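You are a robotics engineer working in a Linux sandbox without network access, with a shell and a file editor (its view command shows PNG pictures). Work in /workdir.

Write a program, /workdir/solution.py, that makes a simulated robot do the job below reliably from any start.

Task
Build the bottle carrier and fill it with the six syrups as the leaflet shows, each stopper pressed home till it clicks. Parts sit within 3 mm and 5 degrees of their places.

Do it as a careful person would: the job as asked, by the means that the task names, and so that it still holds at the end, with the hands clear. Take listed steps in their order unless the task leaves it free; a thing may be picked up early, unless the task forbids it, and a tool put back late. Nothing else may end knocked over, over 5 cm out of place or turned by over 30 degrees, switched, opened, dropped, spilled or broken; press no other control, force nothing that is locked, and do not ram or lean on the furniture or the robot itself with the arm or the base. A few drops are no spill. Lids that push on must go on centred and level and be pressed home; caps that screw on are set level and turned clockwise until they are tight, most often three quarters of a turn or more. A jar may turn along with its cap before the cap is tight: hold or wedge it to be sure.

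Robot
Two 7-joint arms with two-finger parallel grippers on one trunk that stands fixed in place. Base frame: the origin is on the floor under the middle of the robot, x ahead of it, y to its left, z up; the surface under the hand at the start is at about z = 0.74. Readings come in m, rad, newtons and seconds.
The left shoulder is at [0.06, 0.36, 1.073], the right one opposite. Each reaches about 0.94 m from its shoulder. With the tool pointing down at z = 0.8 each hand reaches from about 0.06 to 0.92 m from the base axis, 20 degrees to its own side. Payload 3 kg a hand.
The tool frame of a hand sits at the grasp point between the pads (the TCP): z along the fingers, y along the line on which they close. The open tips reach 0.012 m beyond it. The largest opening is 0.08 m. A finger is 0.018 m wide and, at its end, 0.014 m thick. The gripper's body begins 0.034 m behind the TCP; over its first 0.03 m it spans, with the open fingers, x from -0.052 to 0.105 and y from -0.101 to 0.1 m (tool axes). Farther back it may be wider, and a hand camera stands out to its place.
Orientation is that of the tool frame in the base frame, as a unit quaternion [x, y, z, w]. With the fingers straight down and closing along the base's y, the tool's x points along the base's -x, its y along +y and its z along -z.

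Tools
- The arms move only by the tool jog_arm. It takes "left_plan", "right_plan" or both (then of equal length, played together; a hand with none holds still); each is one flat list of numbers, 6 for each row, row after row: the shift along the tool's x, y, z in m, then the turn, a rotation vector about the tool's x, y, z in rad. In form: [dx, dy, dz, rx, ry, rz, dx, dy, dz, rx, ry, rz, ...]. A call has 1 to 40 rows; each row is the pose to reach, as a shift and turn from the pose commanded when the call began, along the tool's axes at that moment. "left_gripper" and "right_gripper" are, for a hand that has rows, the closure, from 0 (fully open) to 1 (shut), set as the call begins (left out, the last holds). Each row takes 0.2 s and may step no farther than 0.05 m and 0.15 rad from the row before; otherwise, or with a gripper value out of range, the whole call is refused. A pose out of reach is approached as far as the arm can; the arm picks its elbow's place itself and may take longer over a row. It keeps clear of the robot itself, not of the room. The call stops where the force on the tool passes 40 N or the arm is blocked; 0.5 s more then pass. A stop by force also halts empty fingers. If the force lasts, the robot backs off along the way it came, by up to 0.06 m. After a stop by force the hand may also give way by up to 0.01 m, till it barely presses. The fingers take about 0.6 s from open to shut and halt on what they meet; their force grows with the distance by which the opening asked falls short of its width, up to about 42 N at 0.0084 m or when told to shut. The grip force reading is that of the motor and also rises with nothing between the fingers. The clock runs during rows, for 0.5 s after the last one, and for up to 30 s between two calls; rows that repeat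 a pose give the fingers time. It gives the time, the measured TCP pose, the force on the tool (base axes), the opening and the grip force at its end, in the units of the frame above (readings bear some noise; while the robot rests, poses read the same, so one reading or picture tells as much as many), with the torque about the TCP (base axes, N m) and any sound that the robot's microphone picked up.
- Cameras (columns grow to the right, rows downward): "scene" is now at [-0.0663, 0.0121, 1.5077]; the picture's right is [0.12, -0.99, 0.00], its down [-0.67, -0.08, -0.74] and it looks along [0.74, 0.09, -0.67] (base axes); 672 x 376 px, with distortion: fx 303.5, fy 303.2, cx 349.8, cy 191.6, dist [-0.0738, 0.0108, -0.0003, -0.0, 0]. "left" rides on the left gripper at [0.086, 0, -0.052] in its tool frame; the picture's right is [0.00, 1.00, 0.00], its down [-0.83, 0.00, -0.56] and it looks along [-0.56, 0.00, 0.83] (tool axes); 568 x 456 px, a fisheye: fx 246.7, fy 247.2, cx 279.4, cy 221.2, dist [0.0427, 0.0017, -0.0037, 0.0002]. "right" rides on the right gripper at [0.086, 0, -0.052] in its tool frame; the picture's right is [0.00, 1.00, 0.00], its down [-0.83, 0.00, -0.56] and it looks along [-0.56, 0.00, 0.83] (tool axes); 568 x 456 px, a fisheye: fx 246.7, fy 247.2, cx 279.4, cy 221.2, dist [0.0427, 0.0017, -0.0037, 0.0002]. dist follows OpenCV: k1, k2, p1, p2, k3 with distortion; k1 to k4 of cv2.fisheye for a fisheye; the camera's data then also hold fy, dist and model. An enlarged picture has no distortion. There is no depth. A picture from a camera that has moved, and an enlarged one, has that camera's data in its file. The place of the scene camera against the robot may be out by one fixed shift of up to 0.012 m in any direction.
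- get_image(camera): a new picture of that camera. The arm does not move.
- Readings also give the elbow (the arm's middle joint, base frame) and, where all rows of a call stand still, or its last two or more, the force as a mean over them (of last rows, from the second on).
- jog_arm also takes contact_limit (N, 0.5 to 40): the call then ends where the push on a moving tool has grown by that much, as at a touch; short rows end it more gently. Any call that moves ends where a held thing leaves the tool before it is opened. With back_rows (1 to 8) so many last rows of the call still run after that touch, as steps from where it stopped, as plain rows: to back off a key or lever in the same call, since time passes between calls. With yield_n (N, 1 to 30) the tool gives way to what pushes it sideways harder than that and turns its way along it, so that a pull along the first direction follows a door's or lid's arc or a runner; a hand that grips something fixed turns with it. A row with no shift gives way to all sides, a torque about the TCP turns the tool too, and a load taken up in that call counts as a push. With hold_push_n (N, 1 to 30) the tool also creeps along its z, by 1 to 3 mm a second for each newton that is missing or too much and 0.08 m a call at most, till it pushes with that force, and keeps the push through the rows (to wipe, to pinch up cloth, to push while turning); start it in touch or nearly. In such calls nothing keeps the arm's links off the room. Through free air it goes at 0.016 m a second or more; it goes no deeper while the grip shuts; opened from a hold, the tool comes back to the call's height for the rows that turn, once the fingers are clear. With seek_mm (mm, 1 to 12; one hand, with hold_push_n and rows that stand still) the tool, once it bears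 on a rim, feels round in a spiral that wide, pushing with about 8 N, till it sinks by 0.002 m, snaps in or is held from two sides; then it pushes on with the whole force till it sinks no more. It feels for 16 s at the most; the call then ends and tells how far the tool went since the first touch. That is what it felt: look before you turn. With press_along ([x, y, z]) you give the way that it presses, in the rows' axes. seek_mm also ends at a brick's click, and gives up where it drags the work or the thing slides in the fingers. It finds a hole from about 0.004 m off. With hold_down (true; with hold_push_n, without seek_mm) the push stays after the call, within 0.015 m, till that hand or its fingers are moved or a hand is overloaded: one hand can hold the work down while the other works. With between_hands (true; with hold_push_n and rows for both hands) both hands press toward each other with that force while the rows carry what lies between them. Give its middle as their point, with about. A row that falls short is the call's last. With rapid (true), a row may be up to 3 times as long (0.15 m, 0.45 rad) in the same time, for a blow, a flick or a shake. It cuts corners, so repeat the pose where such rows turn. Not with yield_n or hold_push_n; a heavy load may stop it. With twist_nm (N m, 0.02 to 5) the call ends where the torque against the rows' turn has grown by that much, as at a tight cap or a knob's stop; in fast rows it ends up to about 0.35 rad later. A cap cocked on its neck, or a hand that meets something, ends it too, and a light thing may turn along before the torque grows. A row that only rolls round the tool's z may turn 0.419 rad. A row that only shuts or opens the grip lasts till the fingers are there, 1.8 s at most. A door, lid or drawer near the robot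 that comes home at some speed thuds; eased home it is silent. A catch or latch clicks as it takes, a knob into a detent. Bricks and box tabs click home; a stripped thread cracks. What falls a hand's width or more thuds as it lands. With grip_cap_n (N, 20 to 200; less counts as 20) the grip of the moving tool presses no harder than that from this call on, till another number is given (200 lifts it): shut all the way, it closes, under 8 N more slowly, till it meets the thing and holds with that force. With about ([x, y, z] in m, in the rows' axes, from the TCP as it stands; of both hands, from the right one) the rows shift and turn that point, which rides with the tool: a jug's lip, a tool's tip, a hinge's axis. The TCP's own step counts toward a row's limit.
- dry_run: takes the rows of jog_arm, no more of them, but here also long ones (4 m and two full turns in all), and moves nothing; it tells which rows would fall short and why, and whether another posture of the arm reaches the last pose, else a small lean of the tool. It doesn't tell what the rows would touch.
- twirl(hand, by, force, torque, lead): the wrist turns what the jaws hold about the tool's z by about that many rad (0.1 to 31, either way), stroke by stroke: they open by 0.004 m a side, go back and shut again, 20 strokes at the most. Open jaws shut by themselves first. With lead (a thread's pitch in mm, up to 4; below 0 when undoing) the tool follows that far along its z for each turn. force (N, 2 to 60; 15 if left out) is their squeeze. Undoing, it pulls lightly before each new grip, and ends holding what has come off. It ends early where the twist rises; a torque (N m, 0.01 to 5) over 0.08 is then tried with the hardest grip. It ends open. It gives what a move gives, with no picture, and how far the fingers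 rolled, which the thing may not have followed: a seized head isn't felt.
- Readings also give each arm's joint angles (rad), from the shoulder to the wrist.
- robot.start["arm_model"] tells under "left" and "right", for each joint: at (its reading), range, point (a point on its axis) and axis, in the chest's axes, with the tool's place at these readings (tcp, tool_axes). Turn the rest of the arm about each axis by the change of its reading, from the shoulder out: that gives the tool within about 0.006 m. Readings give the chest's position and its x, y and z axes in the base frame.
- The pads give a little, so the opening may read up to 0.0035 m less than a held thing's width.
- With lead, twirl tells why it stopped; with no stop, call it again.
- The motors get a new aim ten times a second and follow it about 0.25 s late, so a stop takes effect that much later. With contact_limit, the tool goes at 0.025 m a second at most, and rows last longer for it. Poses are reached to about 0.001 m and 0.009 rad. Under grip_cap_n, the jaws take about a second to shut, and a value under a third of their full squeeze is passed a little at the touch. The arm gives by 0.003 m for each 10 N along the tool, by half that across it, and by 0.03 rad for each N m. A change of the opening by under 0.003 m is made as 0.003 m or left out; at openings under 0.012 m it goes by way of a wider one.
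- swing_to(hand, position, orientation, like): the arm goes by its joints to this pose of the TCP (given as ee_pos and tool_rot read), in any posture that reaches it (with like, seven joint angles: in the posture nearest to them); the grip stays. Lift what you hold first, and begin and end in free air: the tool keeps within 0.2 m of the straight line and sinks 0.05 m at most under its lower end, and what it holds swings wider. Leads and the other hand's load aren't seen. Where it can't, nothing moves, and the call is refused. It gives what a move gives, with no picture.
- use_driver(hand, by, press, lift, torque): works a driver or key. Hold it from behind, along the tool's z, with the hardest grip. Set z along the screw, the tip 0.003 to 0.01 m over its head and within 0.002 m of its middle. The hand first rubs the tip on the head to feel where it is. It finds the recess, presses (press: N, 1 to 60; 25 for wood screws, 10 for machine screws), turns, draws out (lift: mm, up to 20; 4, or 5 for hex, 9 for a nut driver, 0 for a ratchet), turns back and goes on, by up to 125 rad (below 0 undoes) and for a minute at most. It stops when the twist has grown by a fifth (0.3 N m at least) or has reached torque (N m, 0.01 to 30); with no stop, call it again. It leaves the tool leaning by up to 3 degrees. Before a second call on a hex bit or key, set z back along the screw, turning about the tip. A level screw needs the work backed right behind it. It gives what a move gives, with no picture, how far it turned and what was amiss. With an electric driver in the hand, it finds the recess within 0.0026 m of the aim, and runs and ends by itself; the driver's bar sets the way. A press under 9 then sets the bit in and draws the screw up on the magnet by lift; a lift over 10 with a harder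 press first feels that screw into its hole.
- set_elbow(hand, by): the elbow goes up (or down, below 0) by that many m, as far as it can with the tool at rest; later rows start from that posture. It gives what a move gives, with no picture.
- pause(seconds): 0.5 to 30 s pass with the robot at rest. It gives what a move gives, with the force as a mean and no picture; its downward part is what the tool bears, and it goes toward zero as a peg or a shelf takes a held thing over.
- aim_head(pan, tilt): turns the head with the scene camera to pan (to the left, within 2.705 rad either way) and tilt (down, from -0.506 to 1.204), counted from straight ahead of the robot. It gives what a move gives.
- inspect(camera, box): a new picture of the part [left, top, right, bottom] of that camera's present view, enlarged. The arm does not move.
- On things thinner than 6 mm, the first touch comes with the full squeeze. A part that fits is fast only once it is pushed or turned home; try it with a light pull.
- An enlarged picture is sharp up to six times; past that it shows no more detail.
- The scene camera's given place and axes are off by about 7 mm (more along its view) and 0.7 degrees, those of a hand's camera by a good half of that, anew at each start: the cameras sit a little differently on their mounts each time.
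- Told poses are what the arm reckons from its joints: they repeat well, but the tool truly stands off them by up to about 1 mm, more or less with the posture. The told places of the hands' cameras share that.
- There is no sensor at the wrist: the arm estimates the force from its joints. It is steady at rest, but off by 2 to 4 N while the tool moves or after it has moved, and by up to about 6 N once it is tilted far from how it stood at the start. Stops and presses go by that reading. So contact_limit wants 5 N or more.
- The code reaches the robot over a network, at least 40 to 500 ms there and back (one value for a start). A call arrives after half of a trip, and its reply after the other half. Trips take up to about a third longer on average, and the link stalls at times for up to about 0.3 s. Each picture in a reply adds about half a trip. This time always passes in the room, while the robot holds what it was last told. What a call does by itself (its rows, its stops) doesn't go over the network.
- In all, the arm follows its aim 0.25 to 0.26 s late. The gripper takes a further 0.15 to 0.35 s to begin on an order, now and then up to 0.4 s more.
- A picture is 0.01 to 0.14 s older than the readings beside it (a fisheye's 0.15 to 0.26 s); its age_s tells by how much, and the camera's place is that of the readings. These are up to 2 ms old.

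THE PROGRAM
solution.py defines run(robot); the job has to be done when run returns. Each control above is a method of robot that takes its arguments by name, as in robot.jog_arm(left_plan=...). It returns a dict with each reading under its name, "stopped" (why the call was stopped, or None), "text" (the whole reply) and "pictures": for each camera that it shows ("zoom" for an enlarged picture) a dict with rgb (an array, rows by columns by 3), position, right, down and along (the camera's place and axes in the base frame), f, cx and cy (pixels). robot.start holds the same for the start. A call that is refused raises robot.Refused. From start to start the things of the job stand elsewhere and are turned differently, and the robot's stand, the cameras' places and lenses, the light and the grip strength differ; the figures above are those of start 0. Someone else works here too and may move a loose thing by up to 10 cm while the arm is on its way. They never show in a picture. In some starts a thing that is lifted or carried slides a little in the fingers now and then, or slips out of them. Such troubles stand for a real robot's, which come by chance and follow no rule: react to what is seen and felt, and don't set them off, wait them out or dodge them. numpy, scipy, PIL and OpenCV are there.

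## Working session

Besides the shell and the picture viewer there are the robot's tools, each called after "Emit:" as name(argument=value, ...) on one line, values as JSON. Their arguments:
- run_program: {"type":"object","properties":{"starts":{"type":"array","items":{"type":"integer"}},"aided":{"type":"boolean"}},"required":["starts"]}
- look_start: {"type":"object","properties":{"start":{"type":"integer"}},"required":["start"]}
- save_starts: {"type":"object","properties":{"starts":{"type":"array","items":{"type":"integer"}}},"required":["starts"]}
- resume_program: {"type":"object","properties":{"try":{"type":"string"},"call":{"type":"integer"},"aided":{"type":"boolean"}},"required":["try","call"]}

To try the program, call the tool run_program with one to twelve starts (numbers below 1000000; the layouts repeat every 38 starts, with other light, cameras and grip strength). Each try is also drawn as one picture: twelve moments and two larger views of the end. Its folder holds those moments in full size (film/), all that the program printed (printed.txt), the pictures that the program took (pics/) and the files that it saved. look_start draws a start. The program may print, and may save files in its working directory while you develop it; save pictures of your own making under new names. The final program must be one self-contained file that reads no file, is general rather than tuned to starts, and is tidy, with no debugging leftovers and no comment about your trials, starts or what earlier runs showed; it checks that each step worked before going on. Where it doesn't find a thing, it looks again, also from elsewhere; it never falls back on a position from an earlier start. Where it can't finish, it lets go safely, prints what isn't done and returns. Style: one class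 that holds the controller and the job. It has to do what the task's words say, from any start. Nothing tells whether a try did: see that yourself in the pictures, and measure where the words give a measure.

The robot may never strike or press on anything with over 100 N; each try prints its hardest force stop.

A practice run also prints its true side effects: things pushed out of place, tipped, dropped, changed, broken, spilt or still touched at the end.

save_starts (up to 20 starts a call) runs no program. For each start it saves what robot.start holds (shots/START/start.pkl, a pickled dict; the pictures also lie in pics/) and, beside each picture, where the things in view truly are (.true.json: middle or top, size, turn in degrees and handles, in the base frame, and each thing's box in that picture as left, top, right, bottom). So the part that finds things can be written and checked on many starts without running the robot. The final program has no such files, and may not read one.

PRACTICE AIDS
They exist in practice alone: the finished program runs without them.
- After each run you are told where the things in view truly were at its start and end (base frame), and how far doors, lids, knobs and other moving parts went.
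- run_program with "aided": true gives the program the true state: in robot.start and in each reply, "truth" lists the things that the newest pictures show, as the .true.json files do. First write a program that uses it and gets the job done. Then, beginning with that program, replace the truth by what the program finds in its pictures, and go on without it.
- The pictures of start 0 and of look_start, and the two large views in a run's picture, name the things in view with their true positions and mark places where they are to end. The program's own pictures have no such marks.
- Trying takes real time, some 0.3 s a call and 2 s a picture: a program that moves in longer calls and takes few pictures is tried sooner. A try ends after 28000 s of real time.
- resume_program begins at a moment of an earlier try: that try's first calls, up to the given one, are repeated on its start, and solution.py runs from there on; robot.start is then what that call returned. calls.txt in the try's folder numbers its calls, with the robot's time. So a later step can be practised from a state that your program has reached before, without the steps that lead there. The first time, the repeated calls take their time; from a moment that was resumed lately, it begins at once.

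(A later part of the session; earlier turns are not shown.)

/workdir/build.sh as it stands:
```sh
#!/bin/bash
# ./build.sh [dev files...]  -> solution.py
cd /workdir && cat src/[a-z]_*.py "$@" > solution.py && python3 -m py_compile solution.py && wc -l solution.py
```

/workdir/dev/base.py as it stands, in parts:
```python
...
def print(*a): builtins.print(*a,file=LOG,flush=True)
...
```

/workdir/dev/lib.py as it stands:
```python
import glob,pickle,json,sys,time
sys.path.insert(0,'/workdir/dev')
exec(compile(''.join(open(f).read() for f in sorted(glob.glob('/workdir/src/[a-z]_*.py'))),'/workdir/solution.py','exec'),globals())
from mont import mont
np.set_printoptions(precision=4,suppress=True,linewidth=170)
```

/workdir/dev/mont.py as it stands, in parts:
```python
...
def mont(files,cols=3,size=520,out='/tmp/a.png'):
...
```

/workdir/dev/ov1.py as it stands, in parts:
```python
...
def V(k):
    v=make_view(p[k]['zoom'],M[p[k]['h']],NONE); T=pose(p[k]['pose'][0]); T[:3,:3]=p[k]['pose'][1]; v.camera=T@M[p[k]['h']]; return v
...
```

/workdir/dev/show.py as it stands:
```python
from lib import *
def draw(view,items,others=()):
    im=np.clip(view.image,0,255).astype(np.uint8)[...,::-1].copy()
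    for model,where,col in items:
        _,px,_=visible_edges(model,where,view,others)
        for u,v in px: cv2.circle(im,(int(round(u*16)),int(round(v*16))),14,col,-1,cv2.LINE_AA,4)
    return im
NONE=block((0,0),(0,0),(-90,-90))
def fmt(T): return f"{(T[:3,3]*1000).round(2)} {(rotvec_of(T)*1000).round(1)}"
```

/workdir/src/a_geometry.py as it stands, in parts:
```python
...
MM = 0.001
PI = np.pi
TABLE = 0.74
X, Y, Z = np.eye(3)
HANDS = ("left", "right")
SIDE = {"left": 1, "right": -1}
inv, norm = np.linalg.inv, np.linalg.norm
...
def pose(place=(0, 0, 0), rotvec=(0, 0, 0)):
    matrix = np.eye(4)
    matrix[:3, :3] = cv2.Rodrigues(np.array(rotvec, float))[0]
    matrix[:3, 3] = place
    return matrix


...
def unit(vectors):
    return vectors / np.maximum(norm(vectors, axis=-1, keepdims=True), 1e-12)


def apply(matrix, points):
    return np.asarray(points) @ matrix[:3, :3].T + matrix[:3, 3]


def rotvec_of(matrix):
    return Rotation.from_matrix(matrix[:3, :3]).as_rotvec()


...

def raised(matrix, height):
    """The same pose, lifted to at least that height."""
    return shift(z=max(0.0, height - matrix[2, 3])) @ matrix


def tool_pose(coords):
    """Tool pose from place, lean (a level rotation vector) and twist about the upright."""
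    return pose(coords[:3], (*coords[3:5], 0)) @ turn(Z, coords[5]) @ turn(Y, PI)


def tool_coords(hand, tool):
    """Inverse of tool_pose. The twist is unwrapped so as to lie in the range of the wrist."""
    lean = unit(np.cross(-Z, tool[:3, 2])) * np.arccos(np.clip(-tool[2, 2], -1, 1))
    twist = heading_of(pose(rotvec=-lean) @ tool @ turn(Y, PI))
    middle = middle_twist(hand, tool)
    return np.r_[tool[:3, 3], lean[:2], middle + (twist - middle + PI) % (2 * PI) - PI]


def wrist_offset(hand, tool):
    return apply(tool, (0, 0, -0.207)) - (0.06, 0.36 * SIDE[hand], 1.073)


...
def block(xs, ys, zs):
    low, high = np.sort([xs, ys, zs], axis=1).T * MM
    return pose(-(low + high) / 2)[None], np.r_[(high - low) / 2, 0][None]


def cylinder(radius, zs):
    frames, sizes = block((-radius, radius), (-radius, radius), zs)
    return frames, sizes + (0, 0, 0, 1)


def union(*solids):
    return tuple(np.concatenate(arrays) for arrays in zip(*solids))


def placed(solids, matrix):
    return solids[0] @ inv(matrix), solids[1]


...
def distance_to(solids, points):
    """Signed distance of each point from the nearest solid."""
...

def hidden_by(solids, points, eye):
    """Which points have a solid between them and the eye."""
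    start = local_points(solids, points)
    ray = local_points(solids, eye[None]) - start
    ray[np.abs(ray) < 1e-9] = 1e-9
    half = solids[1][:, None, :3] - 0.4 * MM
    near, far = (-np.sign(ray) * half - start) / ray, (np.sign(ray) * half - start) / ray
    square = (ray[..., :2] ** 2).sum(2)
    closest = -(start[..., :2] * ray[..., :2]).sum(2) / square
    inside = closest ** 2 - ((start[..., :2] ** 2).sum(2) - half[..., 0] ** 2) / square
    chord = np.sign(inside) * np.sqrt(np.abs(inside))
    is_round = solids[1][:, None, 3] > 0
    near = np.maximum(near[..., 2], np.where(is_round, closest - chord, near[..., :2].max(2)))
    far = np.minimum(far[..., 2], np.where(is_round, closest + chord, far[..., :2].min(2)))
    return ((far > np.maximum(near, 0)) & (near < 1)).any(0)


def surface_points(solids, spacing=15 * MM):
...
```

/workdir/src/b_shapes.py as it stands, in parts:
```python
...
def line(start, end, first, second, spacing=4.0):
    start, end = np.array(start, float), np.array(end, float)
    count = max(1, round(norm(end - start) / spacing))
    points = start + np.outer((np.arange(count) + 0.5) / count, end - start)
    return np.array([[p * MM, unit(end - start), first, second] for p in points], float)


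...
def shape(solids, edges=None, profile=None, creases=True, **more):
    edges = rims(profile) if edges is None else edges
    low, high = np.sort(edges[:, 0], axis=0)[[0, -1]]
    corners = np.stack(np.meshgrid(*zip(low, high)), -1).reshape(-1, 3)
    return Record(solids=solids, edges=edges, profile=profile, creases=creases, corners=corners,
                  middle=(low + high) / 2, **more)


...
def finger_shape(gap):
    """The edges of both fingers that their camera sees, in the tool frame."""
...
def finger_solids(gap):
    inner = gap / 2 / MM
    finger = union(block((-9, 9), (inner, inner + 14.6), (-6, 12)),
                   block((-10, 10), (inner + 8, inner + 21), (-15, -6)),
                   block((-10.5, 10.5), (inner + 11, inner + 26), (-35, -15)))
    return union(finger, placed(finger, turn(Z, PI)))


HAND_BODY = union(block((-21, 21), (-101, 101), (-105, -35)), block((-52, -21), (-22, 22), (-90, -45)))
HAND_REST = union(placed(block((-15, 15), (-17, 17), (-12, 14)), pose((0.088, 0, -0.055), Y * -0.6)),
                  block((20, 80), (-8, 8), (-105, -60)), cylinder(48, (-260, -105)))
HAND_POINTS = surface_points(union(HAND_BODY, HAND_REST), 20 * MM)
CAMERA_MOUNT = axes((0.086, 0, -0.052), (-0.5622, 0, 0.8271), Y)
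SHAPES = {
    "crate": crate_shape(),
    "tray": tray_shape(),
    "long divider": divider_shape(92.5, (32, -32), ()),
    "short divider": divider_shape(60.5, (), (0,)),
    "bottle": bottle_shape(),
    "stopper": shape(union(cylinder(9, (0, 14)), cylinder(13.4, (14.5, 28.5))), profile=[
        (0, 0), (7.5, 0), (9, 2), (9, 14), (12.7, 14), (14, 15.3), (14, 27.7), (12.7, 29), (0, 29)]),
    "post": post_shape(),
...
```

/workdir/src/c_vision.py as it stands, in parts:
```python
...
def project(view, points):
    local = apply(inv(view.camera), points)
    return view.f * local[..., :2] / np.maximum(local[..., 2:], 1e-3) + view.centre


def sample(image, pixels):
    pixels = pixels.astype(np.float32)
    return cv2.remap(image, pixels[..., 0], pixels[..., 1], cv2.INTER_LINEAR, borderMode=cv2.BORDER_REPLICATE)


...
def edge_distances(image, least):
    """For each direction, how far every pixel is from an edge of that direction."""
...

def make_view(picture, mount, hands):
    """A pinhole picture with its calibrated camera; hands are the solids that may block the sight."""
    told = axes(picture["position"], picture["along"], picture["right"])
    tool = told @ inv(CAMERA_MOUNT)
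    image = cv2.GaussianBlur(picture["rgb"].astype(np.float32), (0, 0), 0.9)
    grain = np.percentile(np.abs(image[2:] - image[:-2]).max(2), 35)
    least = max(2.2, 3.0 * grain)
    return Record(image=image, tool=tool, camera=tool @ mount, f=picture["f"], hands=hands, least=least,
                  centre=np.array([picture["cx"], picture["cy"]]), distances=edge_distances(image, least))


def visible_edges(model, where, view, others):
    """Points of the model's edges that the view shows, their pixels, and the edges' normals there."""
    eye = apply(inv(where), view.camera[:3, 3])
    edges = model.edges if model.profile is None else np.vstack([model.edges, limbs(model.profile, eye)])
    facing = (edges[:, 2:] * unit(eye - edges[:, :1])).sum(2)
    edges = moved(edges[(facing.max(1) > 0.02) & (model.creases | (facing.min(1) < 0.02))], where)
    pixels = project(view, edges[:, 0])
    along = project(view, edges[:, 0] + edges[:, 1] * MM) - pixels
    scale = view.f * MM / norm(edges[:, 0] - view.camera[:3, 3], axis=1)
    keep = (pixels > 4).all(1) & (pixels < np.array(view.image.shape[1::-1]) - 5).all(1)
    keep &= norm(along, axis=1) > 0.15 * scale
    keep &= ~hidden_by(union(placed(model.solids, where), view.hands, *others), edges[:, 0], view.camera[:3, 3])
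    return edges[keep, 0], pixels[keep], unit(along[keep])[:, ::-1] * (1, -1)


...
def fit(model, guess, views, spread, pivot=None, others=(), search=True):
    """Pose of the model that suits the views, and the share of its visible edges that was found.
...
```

View /tmp/a.png

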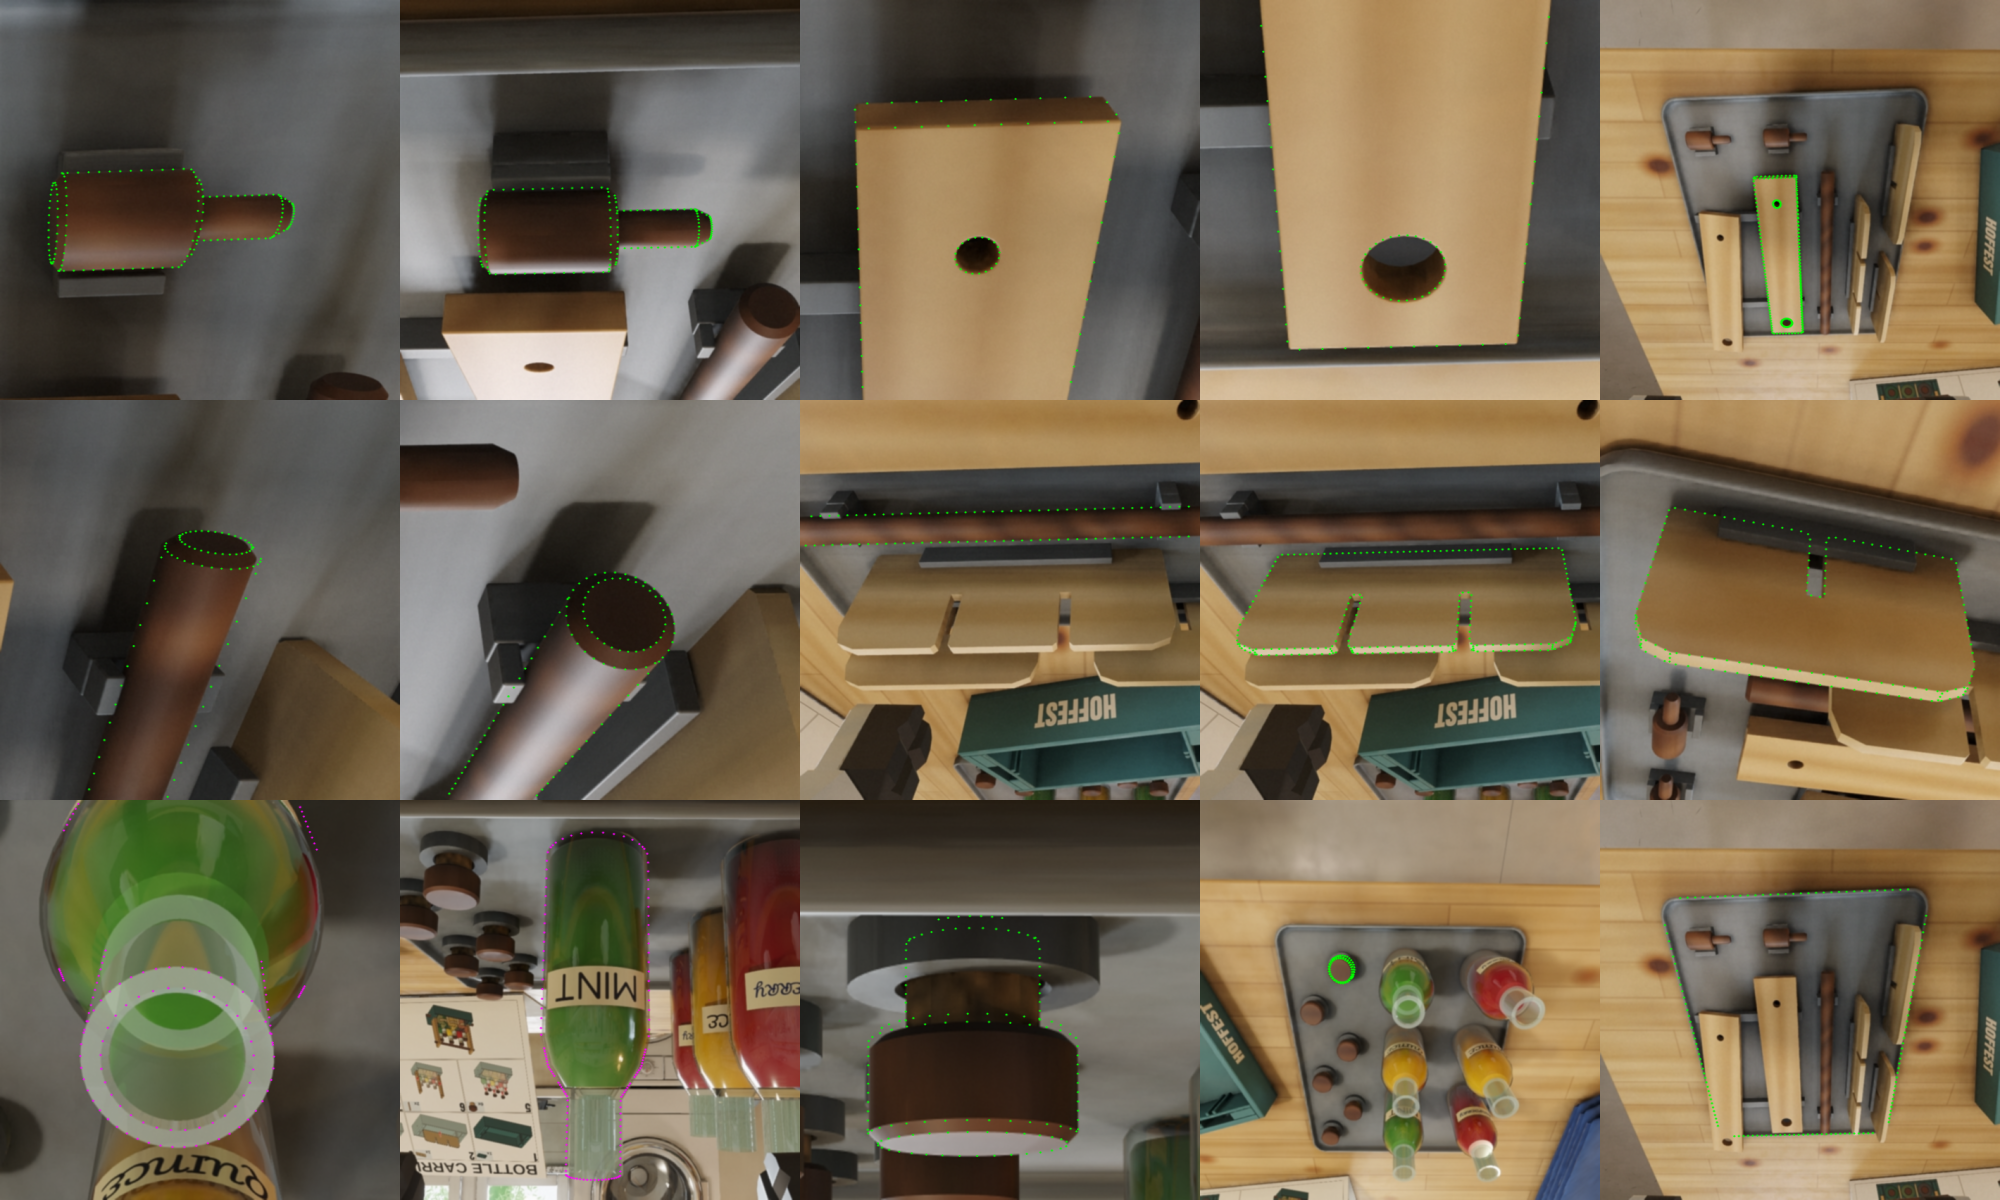

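```bash
cd /workdir/dev && cat > /tmp/t.py <<'E'
from ov1 import *
def ortho(v,o,a,b,half,res):
    n=int(2*half/res); g=(np.arange(n)-n/2+.5)*res
    P=o+g[None,:,None]*a+g[:,None,None]*b
    im=sample(v.image,project(v,P)); im=(np.clip(im/255*1.6,0,1)**0.7*255).astype(np.uint8)[...,::-1].copy()
    for k in range(-int(half/0.005),int(half/0.005)+1):
        u=int(n/2+k*0.005/res); cv2.line(im,(u,0),(u,n),(0,255,255) if k==0 else (200,120,0),1); cv2.line(im,(0,u),(n,u),(0,255,255) if k==0 else (200,120,0),1)
    return im
pc=np.array([0.6075,-0.3186,0.7611]); ims=[]
for z in (0.753,0.757):
  for k in ('peg_top','peg_side'): ims.append(ortho(V(k),np.r_[pc[:2],z],ey,ex,0.03,0.00012))
ims.append(ortho(V('peg_side'),pc-ex*0.013,ey,-Z,0.03,0.00012))
ims.append(ortho(V('short'),pc+ey*0.0,ex,-Z,0.03,0.00012))
rc=np.array([0.7658,-0.2657,0.7645])-ex*0.095
for k in ('rod_end','rod_side'): ims.append(ortho(V(k),np.r_[rc[:2],0.766],ey,ex,0.04,0.00016))
mont(ims,4,500)
E
PYTHONPATH=. python3 /tmp/t.py
```

```text
Traceback (most recent call last):
  File "/tmp/t.py", line 1, in <module>
    from ov1 import *
  File "/workdir/dev/ov1.py", line 1, in <module>
    from show import *
  File "/workdir/dev/show.py", line 1, in <module>
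    from lib import *
  File "/workdir/dev/lib.py", line 3, in <module>
    exec(compile(''.join(open(f).read() for f in sorted(glob.glob('/workdir/src/[a-z]_*.py'))),'/workdir/solution.py','exec'),globals())
    ~~~~^^^^^^^^^^^^^^^^^^^^^^^^^^^^^^^^^^^^^^^^^^^^^^^^^^^^^^^^^^^^^^^^^^^^^^^^^^^^^^^^^^^^^^^^^^^^^^^^^^^^^^^^^^^^^^^^^^^^^^^^^^^^^^^^
  File "/workdir/solution.py", line 9, in <module>
    """yaw: heading the camera looks to; pitch: fingers swing forward"""
    ^^^^^^
ModuleNotFoundError: No module named 'cv2'
```

View /tmp/a.png

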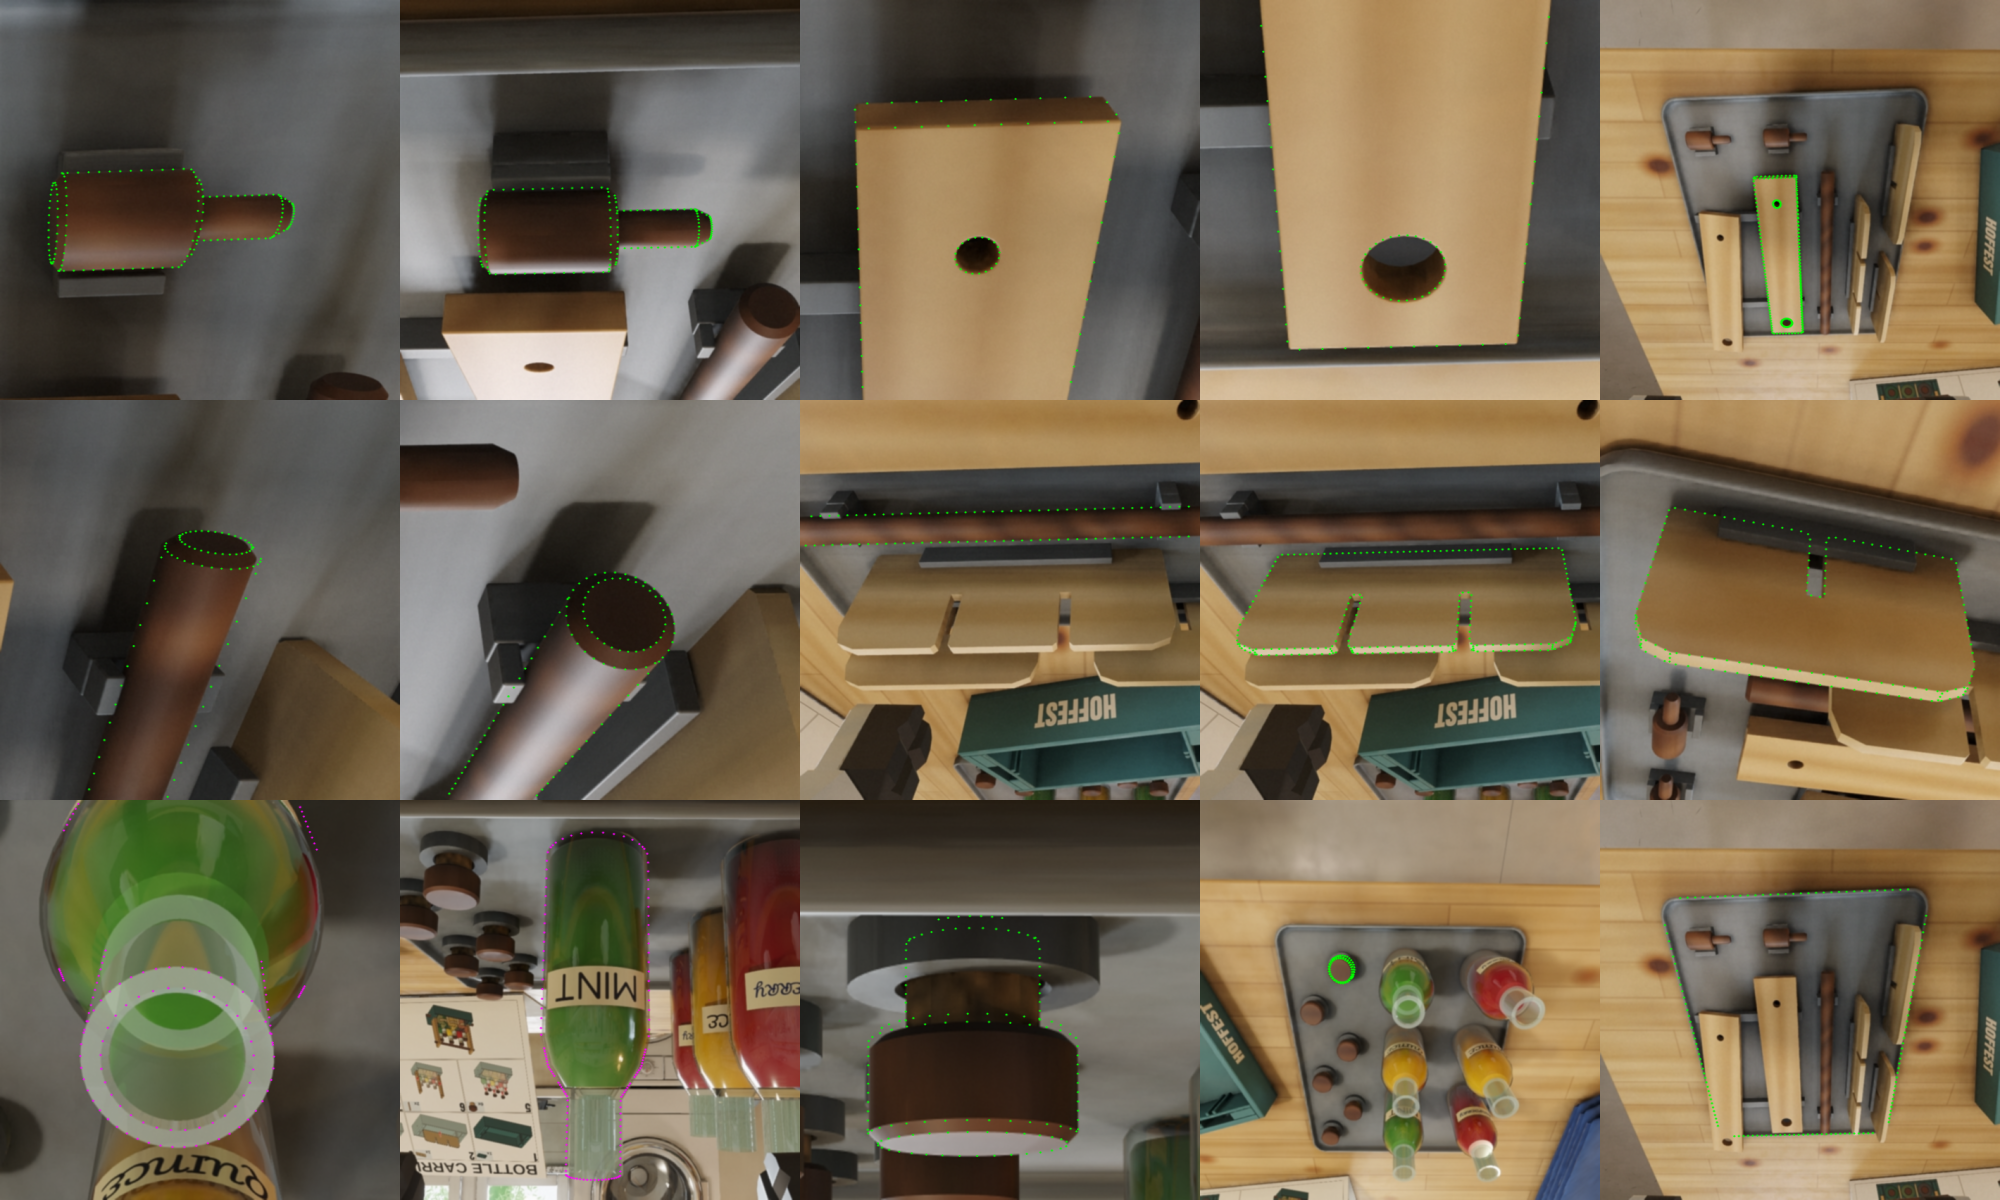

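```bash
cd /workdir && cp /tmp/t.py dev/t.py && sed -i 's/mont(ims,4,500)/mont(ims,4,400)/' dev/t.py && rm /tmp/a.png && python3 dev/t.py
```

```text
(no output)
```

View /tmp/a.png

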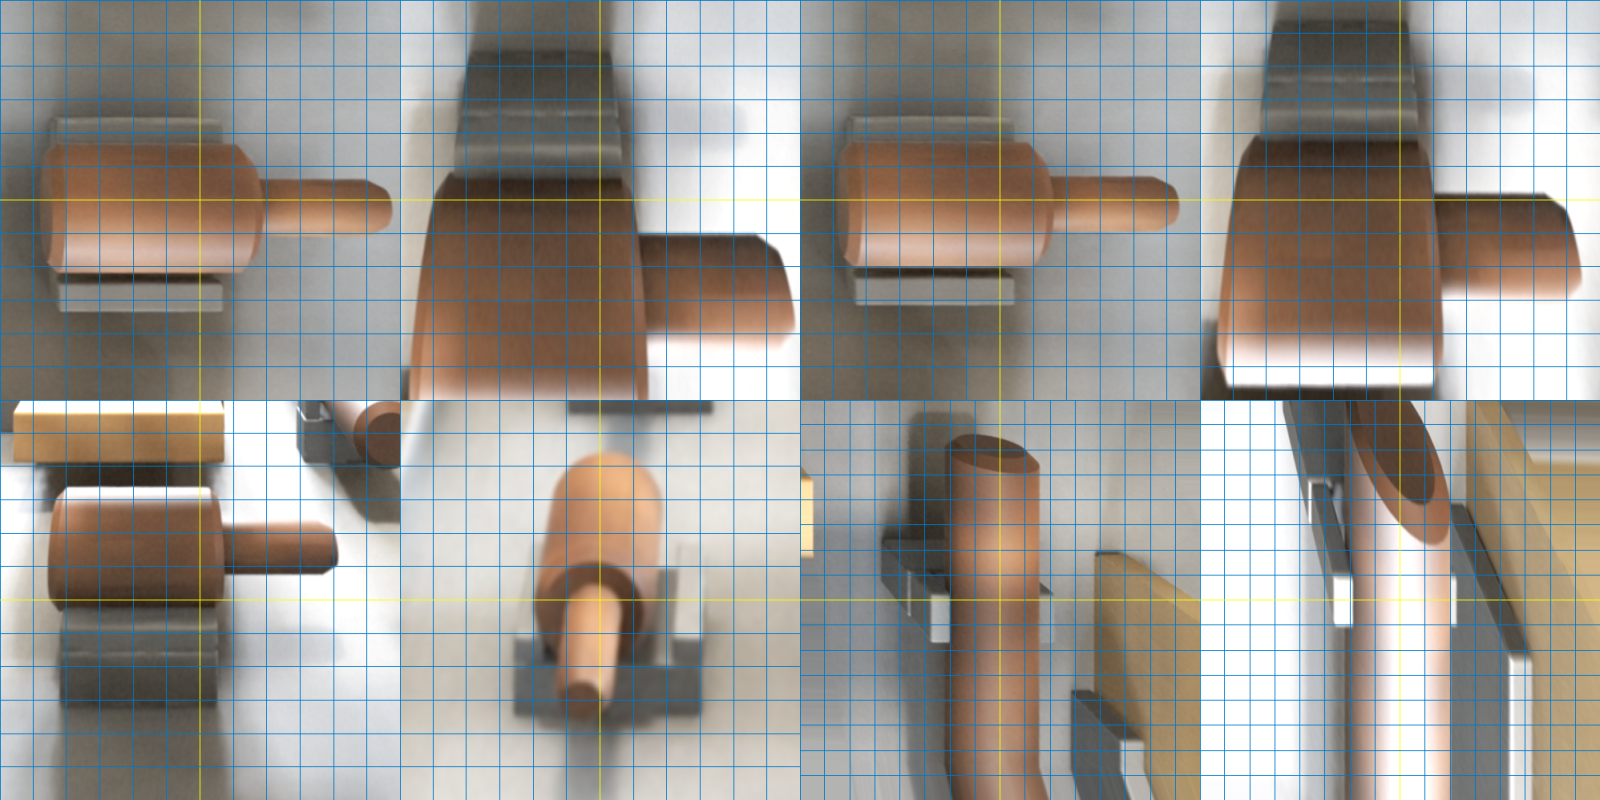

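```bash
cd /workdir && python3 - <<'E'
import re
s=open('src/c_vision.py').read()
old=s[s.index('def make_view'):s.index('def visible_edges')]
new='''def make_view(picture, camera, hands):
    """An enlarged picture with its camera's pose; hands are the solids that may block the sight."""
    image = cv2.GaussianBlur(picture["rgb"].astype(np.float32), (0, 0), 0.9)
    grain = np.percentile(np.abs(image[2:] - image[:-2]).max(2), 35)
    least = max(2.2, 3.0 * grain)
    return Record(image=image, camera=camera, f=picture["f"], hands=hands, least=least,
                  centre=np.array([picture["cx"], picture["cy"]]), distances=edge_distances(image, least))


def fisheye_box(lens, camera, points, margin):
    """The box in the picture of a hand camera that holds the points."""
    local = apply(inv(camera), points)
    angle = np.minimum(np.arctan2(norm(local[:, :2], axis=1), local[:, 2]), 1.2)
    radius = angle * np.polyval([*lens["dist"][::-1], 1], angle ** 2)
    pixels = lens["f"] * radius[:, None] * unit(local[:, :2]) + (lens["cx"], lens["cy"])
    size = np.array(lens["rgb"].shape[1::-1])
    low = np.clip(pixels.min(0) - margin, 0, size - 40)
    return [int(value) for value in (*low, *np.clip(pixels.max(0) + margin, low + 40, size))]


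'''
open('src/c_vision.py','w').write(s.replace(old,new))
s=open('src/b_shapes.py').read()
s=s.replace('''cylinder(9, (0, 14)), cylinder(13.4, (14.5, 28.5))), profile=[
        (0, 0), (7.5, 0), (9, 2), (9, 14), (12.7, 14), (14, 15.3), (14, 27.7), (12.7, 29), (0, 29)])''','''cylinder(8.6, (1, 15)), cylinder(13.4, (15.5, 28.5))), profile=[
        (0, 0), (7.5, 0), (9, 2), (9, 15), (12.7, 15), (14, 16.3), (14, 27.7), (12.7, 29), (0, 29)])''')
s=s.replace("HAND_POINTS = surface_points(union(HAND_BODY, HAND_REST), 20 * MM)","HAND_POINTS = surface_points(union(HAND_BODY, HAND_REST), 14 * MM)")
s=s.replace('''    corners = np.stack(np.meshgrid(*zip(low, high)), -1).reshape(-1, 3)
    return Record(solids=solids, edges=edges, profile=profile, creases=creases, corners=corners,
                  middle=(low + high) / 2, **more)''','''    return Record(solids=solids, edges=edges, profile=profile, creases=creases, corners=box_corners(low, high),
                  middle=(low + high) / 2, points=surface_points(solids, 12 * MM), **more)''')
open('src/b_shapes.py','w').write(s)
s=open('src/a_geometry.py').read()
s=s.replace('''def raised(matrix, height):''','''def box_corners(low, high):
    return np.stack(np.meshgrid(*zip(low, high)), -1).reshape(-1, 3)


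def raised(matrix, height):''')
s=s.replace('''def wrist_offset(''','''def path_between(hand, start, end, step, turn_step=0.11):
    """Tool poses in equal steps after start up to end, with the wrist kept inside its range."""
    first, last = tool_coords(hand, start), tool_coords(hand, end)
    if norm(rotvec_of(inv(start) @ end)) < 0.5:
        last[5] = first[5] + (last[5] - first[5] + PI) % (2 * PI) - PI
    change = last - first
    count = np.ceil(max(norm(change[:3]) / step, (norm(change[3:5]) + abs(change[5])) / turn_step, 1))
    return [tool_pose(first + change * (i + 1) / count) for i in range(int(count))]


def wrist_offset(''')
open('src/a_geometry.py','w').write(s)
E
cat > src/e_robot.py <<'E'
# --------------------------------------------------------------------------------- the robot

class Mishap(Exception):
    """A step did not go as planned and may be tried again."""


class Builder:
    """Drives the robot through the job and keeps track of where every part is."""

    def __init__(self, robot):
        self.robot = robot
        self.readings = dict(robot.start)
        self.aims = {hand: self.tool(hand) for hand in HANDS}
        self.mounts = {hand: CAMERA_MOUNT for hand in HANDS}
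        self.loads = {hand: None for hand in HANDS}
        self.parts = []

    # ---------------------------------------------------------------------------- moving

    def tool(self, hand):
        turned = Rotation.from_quat(self.readings[hand + "_tool_rot"])
        return pose(self.readings[hand + "_ee_pos"], turned.as_rotvec())

    def gap(self, hand):
        return self.readings[hand + "_finger_gap"]

    def force(self, hand):
        return np.array(self.readings[hand + "_force"])

    def rows(self, hand, path):
        steps = [inv(self.aims[hand]) @ tool for tool in path]
        return [float(value) for step in steps for value in (*step[:3, 3], *rotvec_of(step))]

    def jog(self, hand, path, gap=None, **options):
        """Plays a list of tool poses and returns why that was stopped, or None."""
        if gap is not None:
            options[hand + "_gripper"] = float(np.clip(1 - gap / OPENING, 0, 1))
        while path:
            turns = [norm(rotvec_of(inv(self.aims[hand]) @ tool)) for tool in path[:40]]
            count = next((i for i, angle in enumerate(turns) if angle > 2.6), len(turns))
            self.readings.update(self.robot.jog_arm(**{hand + "_plan": self.rows(hand, path[:count])}, **options))
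            stopped, aim, tool = self.readings["stopped"], path[count - 1], self.tool(hand)
            error = inv(aim) @ tool
            astray = stopped or norm(error[:3, 3]) > 4 * MM or norm(rotvec_of(error)) > 0.03
            self.aims[hand] = tool if astray else aim @ pose(0.3 * error[:3, 3], 0.15 * rotvec_of(error))
            if self.loads[hand]:
                self.loads[hand].pose = tool @ inv(self.loads[hand].grasp)
            if stopped:
                return stopped
            path = path[count:]
            if astray and path:
                path = path_between(hand, tool, path[0], 0.04) + path[1:]
        return None

    def move(self, hand, *goals, step=0.04, rests=1, **options):
        """Goes through the goals in straight lines and rests at the last."""
        path = []
        for start, end in zip((self.aims[hand], *goals), goals):
            path += path_between(hand, start, end, step)
        return self.jog(hand, path + path[-1:] * rests, **options)

    def grip(self, hand, gap):
        self.jog(hand, [self.aims[hand]] * 5, gap=gap)

    def hand_solids(self, hand):
        return placed(union(finger_solids(self.gap(hand)), HAND_BODY), self.tool(hand))

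    def obstacles(self, *ignored):
        """The solids of the table and of all parts that are not in a hand."""
        skipped = [id(part) for part in (*ignored, *self.loads.values())]
        return union(TABLE_TOP, *(placed(SHAPES[part.kind].solids, part.pose)
                                  for part in self.parts if id(part) not in skipped))

    def travel(self, hand, goal, margin=0.02, gap=None, **options):
        """Goes to goal as low as it can while hand and load keep clear of everything."""
        start, load, obstacles = self.aims[hand], self.loads[hand], self.obstacles()
        points = [HAND_POINTS[::3], finger_points(max(self.gap(hand), gap or 0))[::3]]
        points = np.vstack(points + ([apply(inv(load.grasp), SHAPES[load.kind].points)] if load else []))
        for height in np.arange(min(start[2, 3], goal[2, 3]), 1.25, 0.015):
            above = raised(start, height), raised(goal, height)
            sweep = [above[0]] + path_between(hand, *above, 0.025, 0.15)
            if all(clearance(obstacles, apply(tool, points)) > margin for tool in sweep):
                break
        corners = [corner for corner, end in zip(above, (start, goal)) if corner[2, 3] > end[2, 3]]
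        stopped = self.move(hand, *corners, goal, gap=gap, **options)
        if not stopped and norm(self.tool(hand)[:3, 3] - goal[:3, 3]) > 1.5 * MM:
            stopped = self.move(hand, goal)
        if stopped or norm(self.tool(hand)[:3, 3] - goal[:3, 3]) > 5 * MM:
            raise Mishap(f"the {hand} hand did not arrive: {stopped or 'out of reach'}")

    def park(self, hand):
        resting = tool_pose((0.45, 0.5 * SIDE[hand], 1.1, 0, 0, 0))
        if norm(self.tool(hand)[:3, 3] - resting[:3, 3]) > 0.02:
            self.travel(hand, resting, 0.04, rests=0)

    # --------------------------------------------------------------------------- looking

    def look(self, hand, points, margin=10):
        """A view of the given points through the camera of that hand."""
        camera = self.tool(hand) @ self.mounts[hand]
        box = fisheye_box(self.robot.start["pictures"][hand], camera, points, margin)
        picture = self.robot.inspect(camera=hand, box=box)["pictures"]["zoom"]
        return make_view(picture, camera, union(*map(self.hand_solids, HANDS)))

    def calibrate(self, hand):
        """Finds how the camera sits on the hand from where it sees the fingers."""
        tool, gap = self.tool(hand), self.gap(hand)
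        finger = box_corners((-0.013, gap / 2 - 0.005, -0.028), (0.013, gap / 2 + 0.025, 0.016))
        views = [self.look(hand, apply(tool, finger * (1, side, 1)), 6) for side in (1, -1)]
        for view in views:
            view.hands = TABLE_TOP
        seen, share = fit(finger_shape(gap), tool, views, [0.004] * 3 + [0.007] * 3, views[0].camera)
        if share > 0.8:
            self.mounts[hand] = inv(seen) @ views[0].camera
        return share > 0.8

    def overview(self, hand, y, twist, lean):
        """A view of the table from high above it."""
        self.travel(hand, tool_pose((0.67, y, 1.1, 0, -lean, twist)), 0.04)
        return self.look(hand, box_corners((0.52, y - 0.3, TABLE), (1.0, y + 0.3, TABLE)), 0)

E
cat >> src/b_shapes.py <<'E'
E
python3 - <<'E'
s=open('/workdir/src/b_shapes.py').read()
s=s.replace('''HAND_BODY = union(''','''def finger_points(gap):
    finger = ONE_FINGER + Y * gap / 2
    return np.vstack([finger, -finger * (1, 1, -1)])


ONE_FINGER = surface_points(tuple(array[:3] for array in finger_solids(0)), 6 * MM)
TABLE_TOP = block((400, 1400), (-1000, 1000), (600, TABLE / MM))
HAND_BODY = union(''')
open('/workdir/src/b_shapes.py','w').write(s)
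s=open('/workdir/src/a_geometry.py').read()
s=s.replace("TABLE = 0.74\n","TABLE = 0.74\nOPENING = 0.08\n")
s=s.replace('''def hidden_by(''','''def clearance(solids, points, horizon=0.05):
    """Least distance between the points and the solids, counted up to the horizon."""
    middles = inv(solids[0])[:, :3, 3]
    reach = (np.abs(solids[0][:, :3, :3]) * solids[1][:, :3, None]).sum(1) + horizon
    near = ((middles - reach < points.max(0)) & (middles + reach > points.min(0))).all(1)
    return min(horizon, distance_to([array[near] for array in solids], points).min()) if near.any() else horizon


def hidden_by(''')
open('/workdir/src/a_geometry.py','w').write(s)
E
cat > dev/dbg.py <<'E'


# ---- development layer
import pickle, time, json, builtins, traceback
np.set_printoptions(precision=4, suppress=True, linewidth=200)
LOGF = open('log.txt', 'w')
def log(*a):
    builtins.print(*a, file=LOGF, flush=True)
def fmt(T): return f"{(T[:3,3]*1000).round(1)}{(rotvec_of(T)*1000).round(0)}"
class Spy:
    def __init__(s, robot): s.r = robot; s.start = robot.start; s.n = 0; s.truth = robot.start.get('truth'); s.clock = 0
    def __getattr__(s, name):
        f = getattr(s.r, name)
        if name == 'Refused': return f
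        def g(**k):
            r = f(**k); s.n += 1; s.truth = r.get('truth', s.truth); s.clock = r.get('clock', s.clock)
            if name == 'jog_arm':
                for h in HANDS:
                    if h + '_plan' in k:
                        o = {a: b for a, b in k.items() if 'plan' not in a}
                        known = ('clock', 'left', 'right', 'chest', 'head', 'truth')
                        extra = [l for l in r['text'].split('\n') if l and not l.startswith(known)]
                        log(f"#{s.n} t{s.clock} {h[0]} n{len(k[h+'_plan'])//6} {r[h+'_ee_pos']} F{r[h+'_force']} g{r[h+'_finger_gap']*1000:.1f}/{r[h+'_finger_force']}", o or '', *extra)
            elif name == 'inspect': r['pictures']['zoom']['n'] = s.n
            return r
        return g
_make_view = make_view
VIEWS = []
def make_view(picture, camera, hands):
    v = _make_view(picture, camera, hands); v.n = picture.get('n', 0)
    VIEWS.append(dict(n=v.n, picture={k: picture[k] for k in ('f', 'cx', 'cy')}, camera=camera, hands=hands))
    return v
E
cat > dev/s1.py <<'E'
def run(robot):
    b=Builder(Spy(robot))
    for h in HANDS: log(h,b.calibrate(h),fmt(inv(CAMERA_MOUNT)@b.mounts[h]))
    for h in HANDS: b.move(h,raised(b.aims[h],1.08),rests=0)
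    b.park('left')
    for y in (0.04,-0.18,-0.40): b.overview('right',y,PI,0.28)
    b.park('right')
    for y in (0.15,0.35,0.55): b.overview('left',y,PI,0.28)
    pickle.dump(dict(views=VIEWS,mounts=b.mounts),open('views.pkl','wb'))
E
./build.sh dev/dbg.py dev/s1.py; python3 -c "
import sys; sys.path.insert(0,'dev')
from lib import *
print(len(HAND_POINTS),len(ONE_FINGER),{k:len(v.points) for k,v in SHAPES.items()})
print(tool_pose((0.67,0,1.1,0,-0.28,PI)))"
```

```text
671 solution.py
912 218 {'crate': 1908, 'tray': 2008, 'long divider': 414, 'short divider': 284, 'bottle': 366, 'stopper': 70, 'post': 252, 'peg': 46, 'rod': 178}
[[ 0.9611 -0.      0.2764  0.67  ]
 [-0.     -1.      0.      0.    ]
 [ 0.2764 -0.     -0.9611  1.1   ]
 [ 0.      0.      0.      1.    ]]
```

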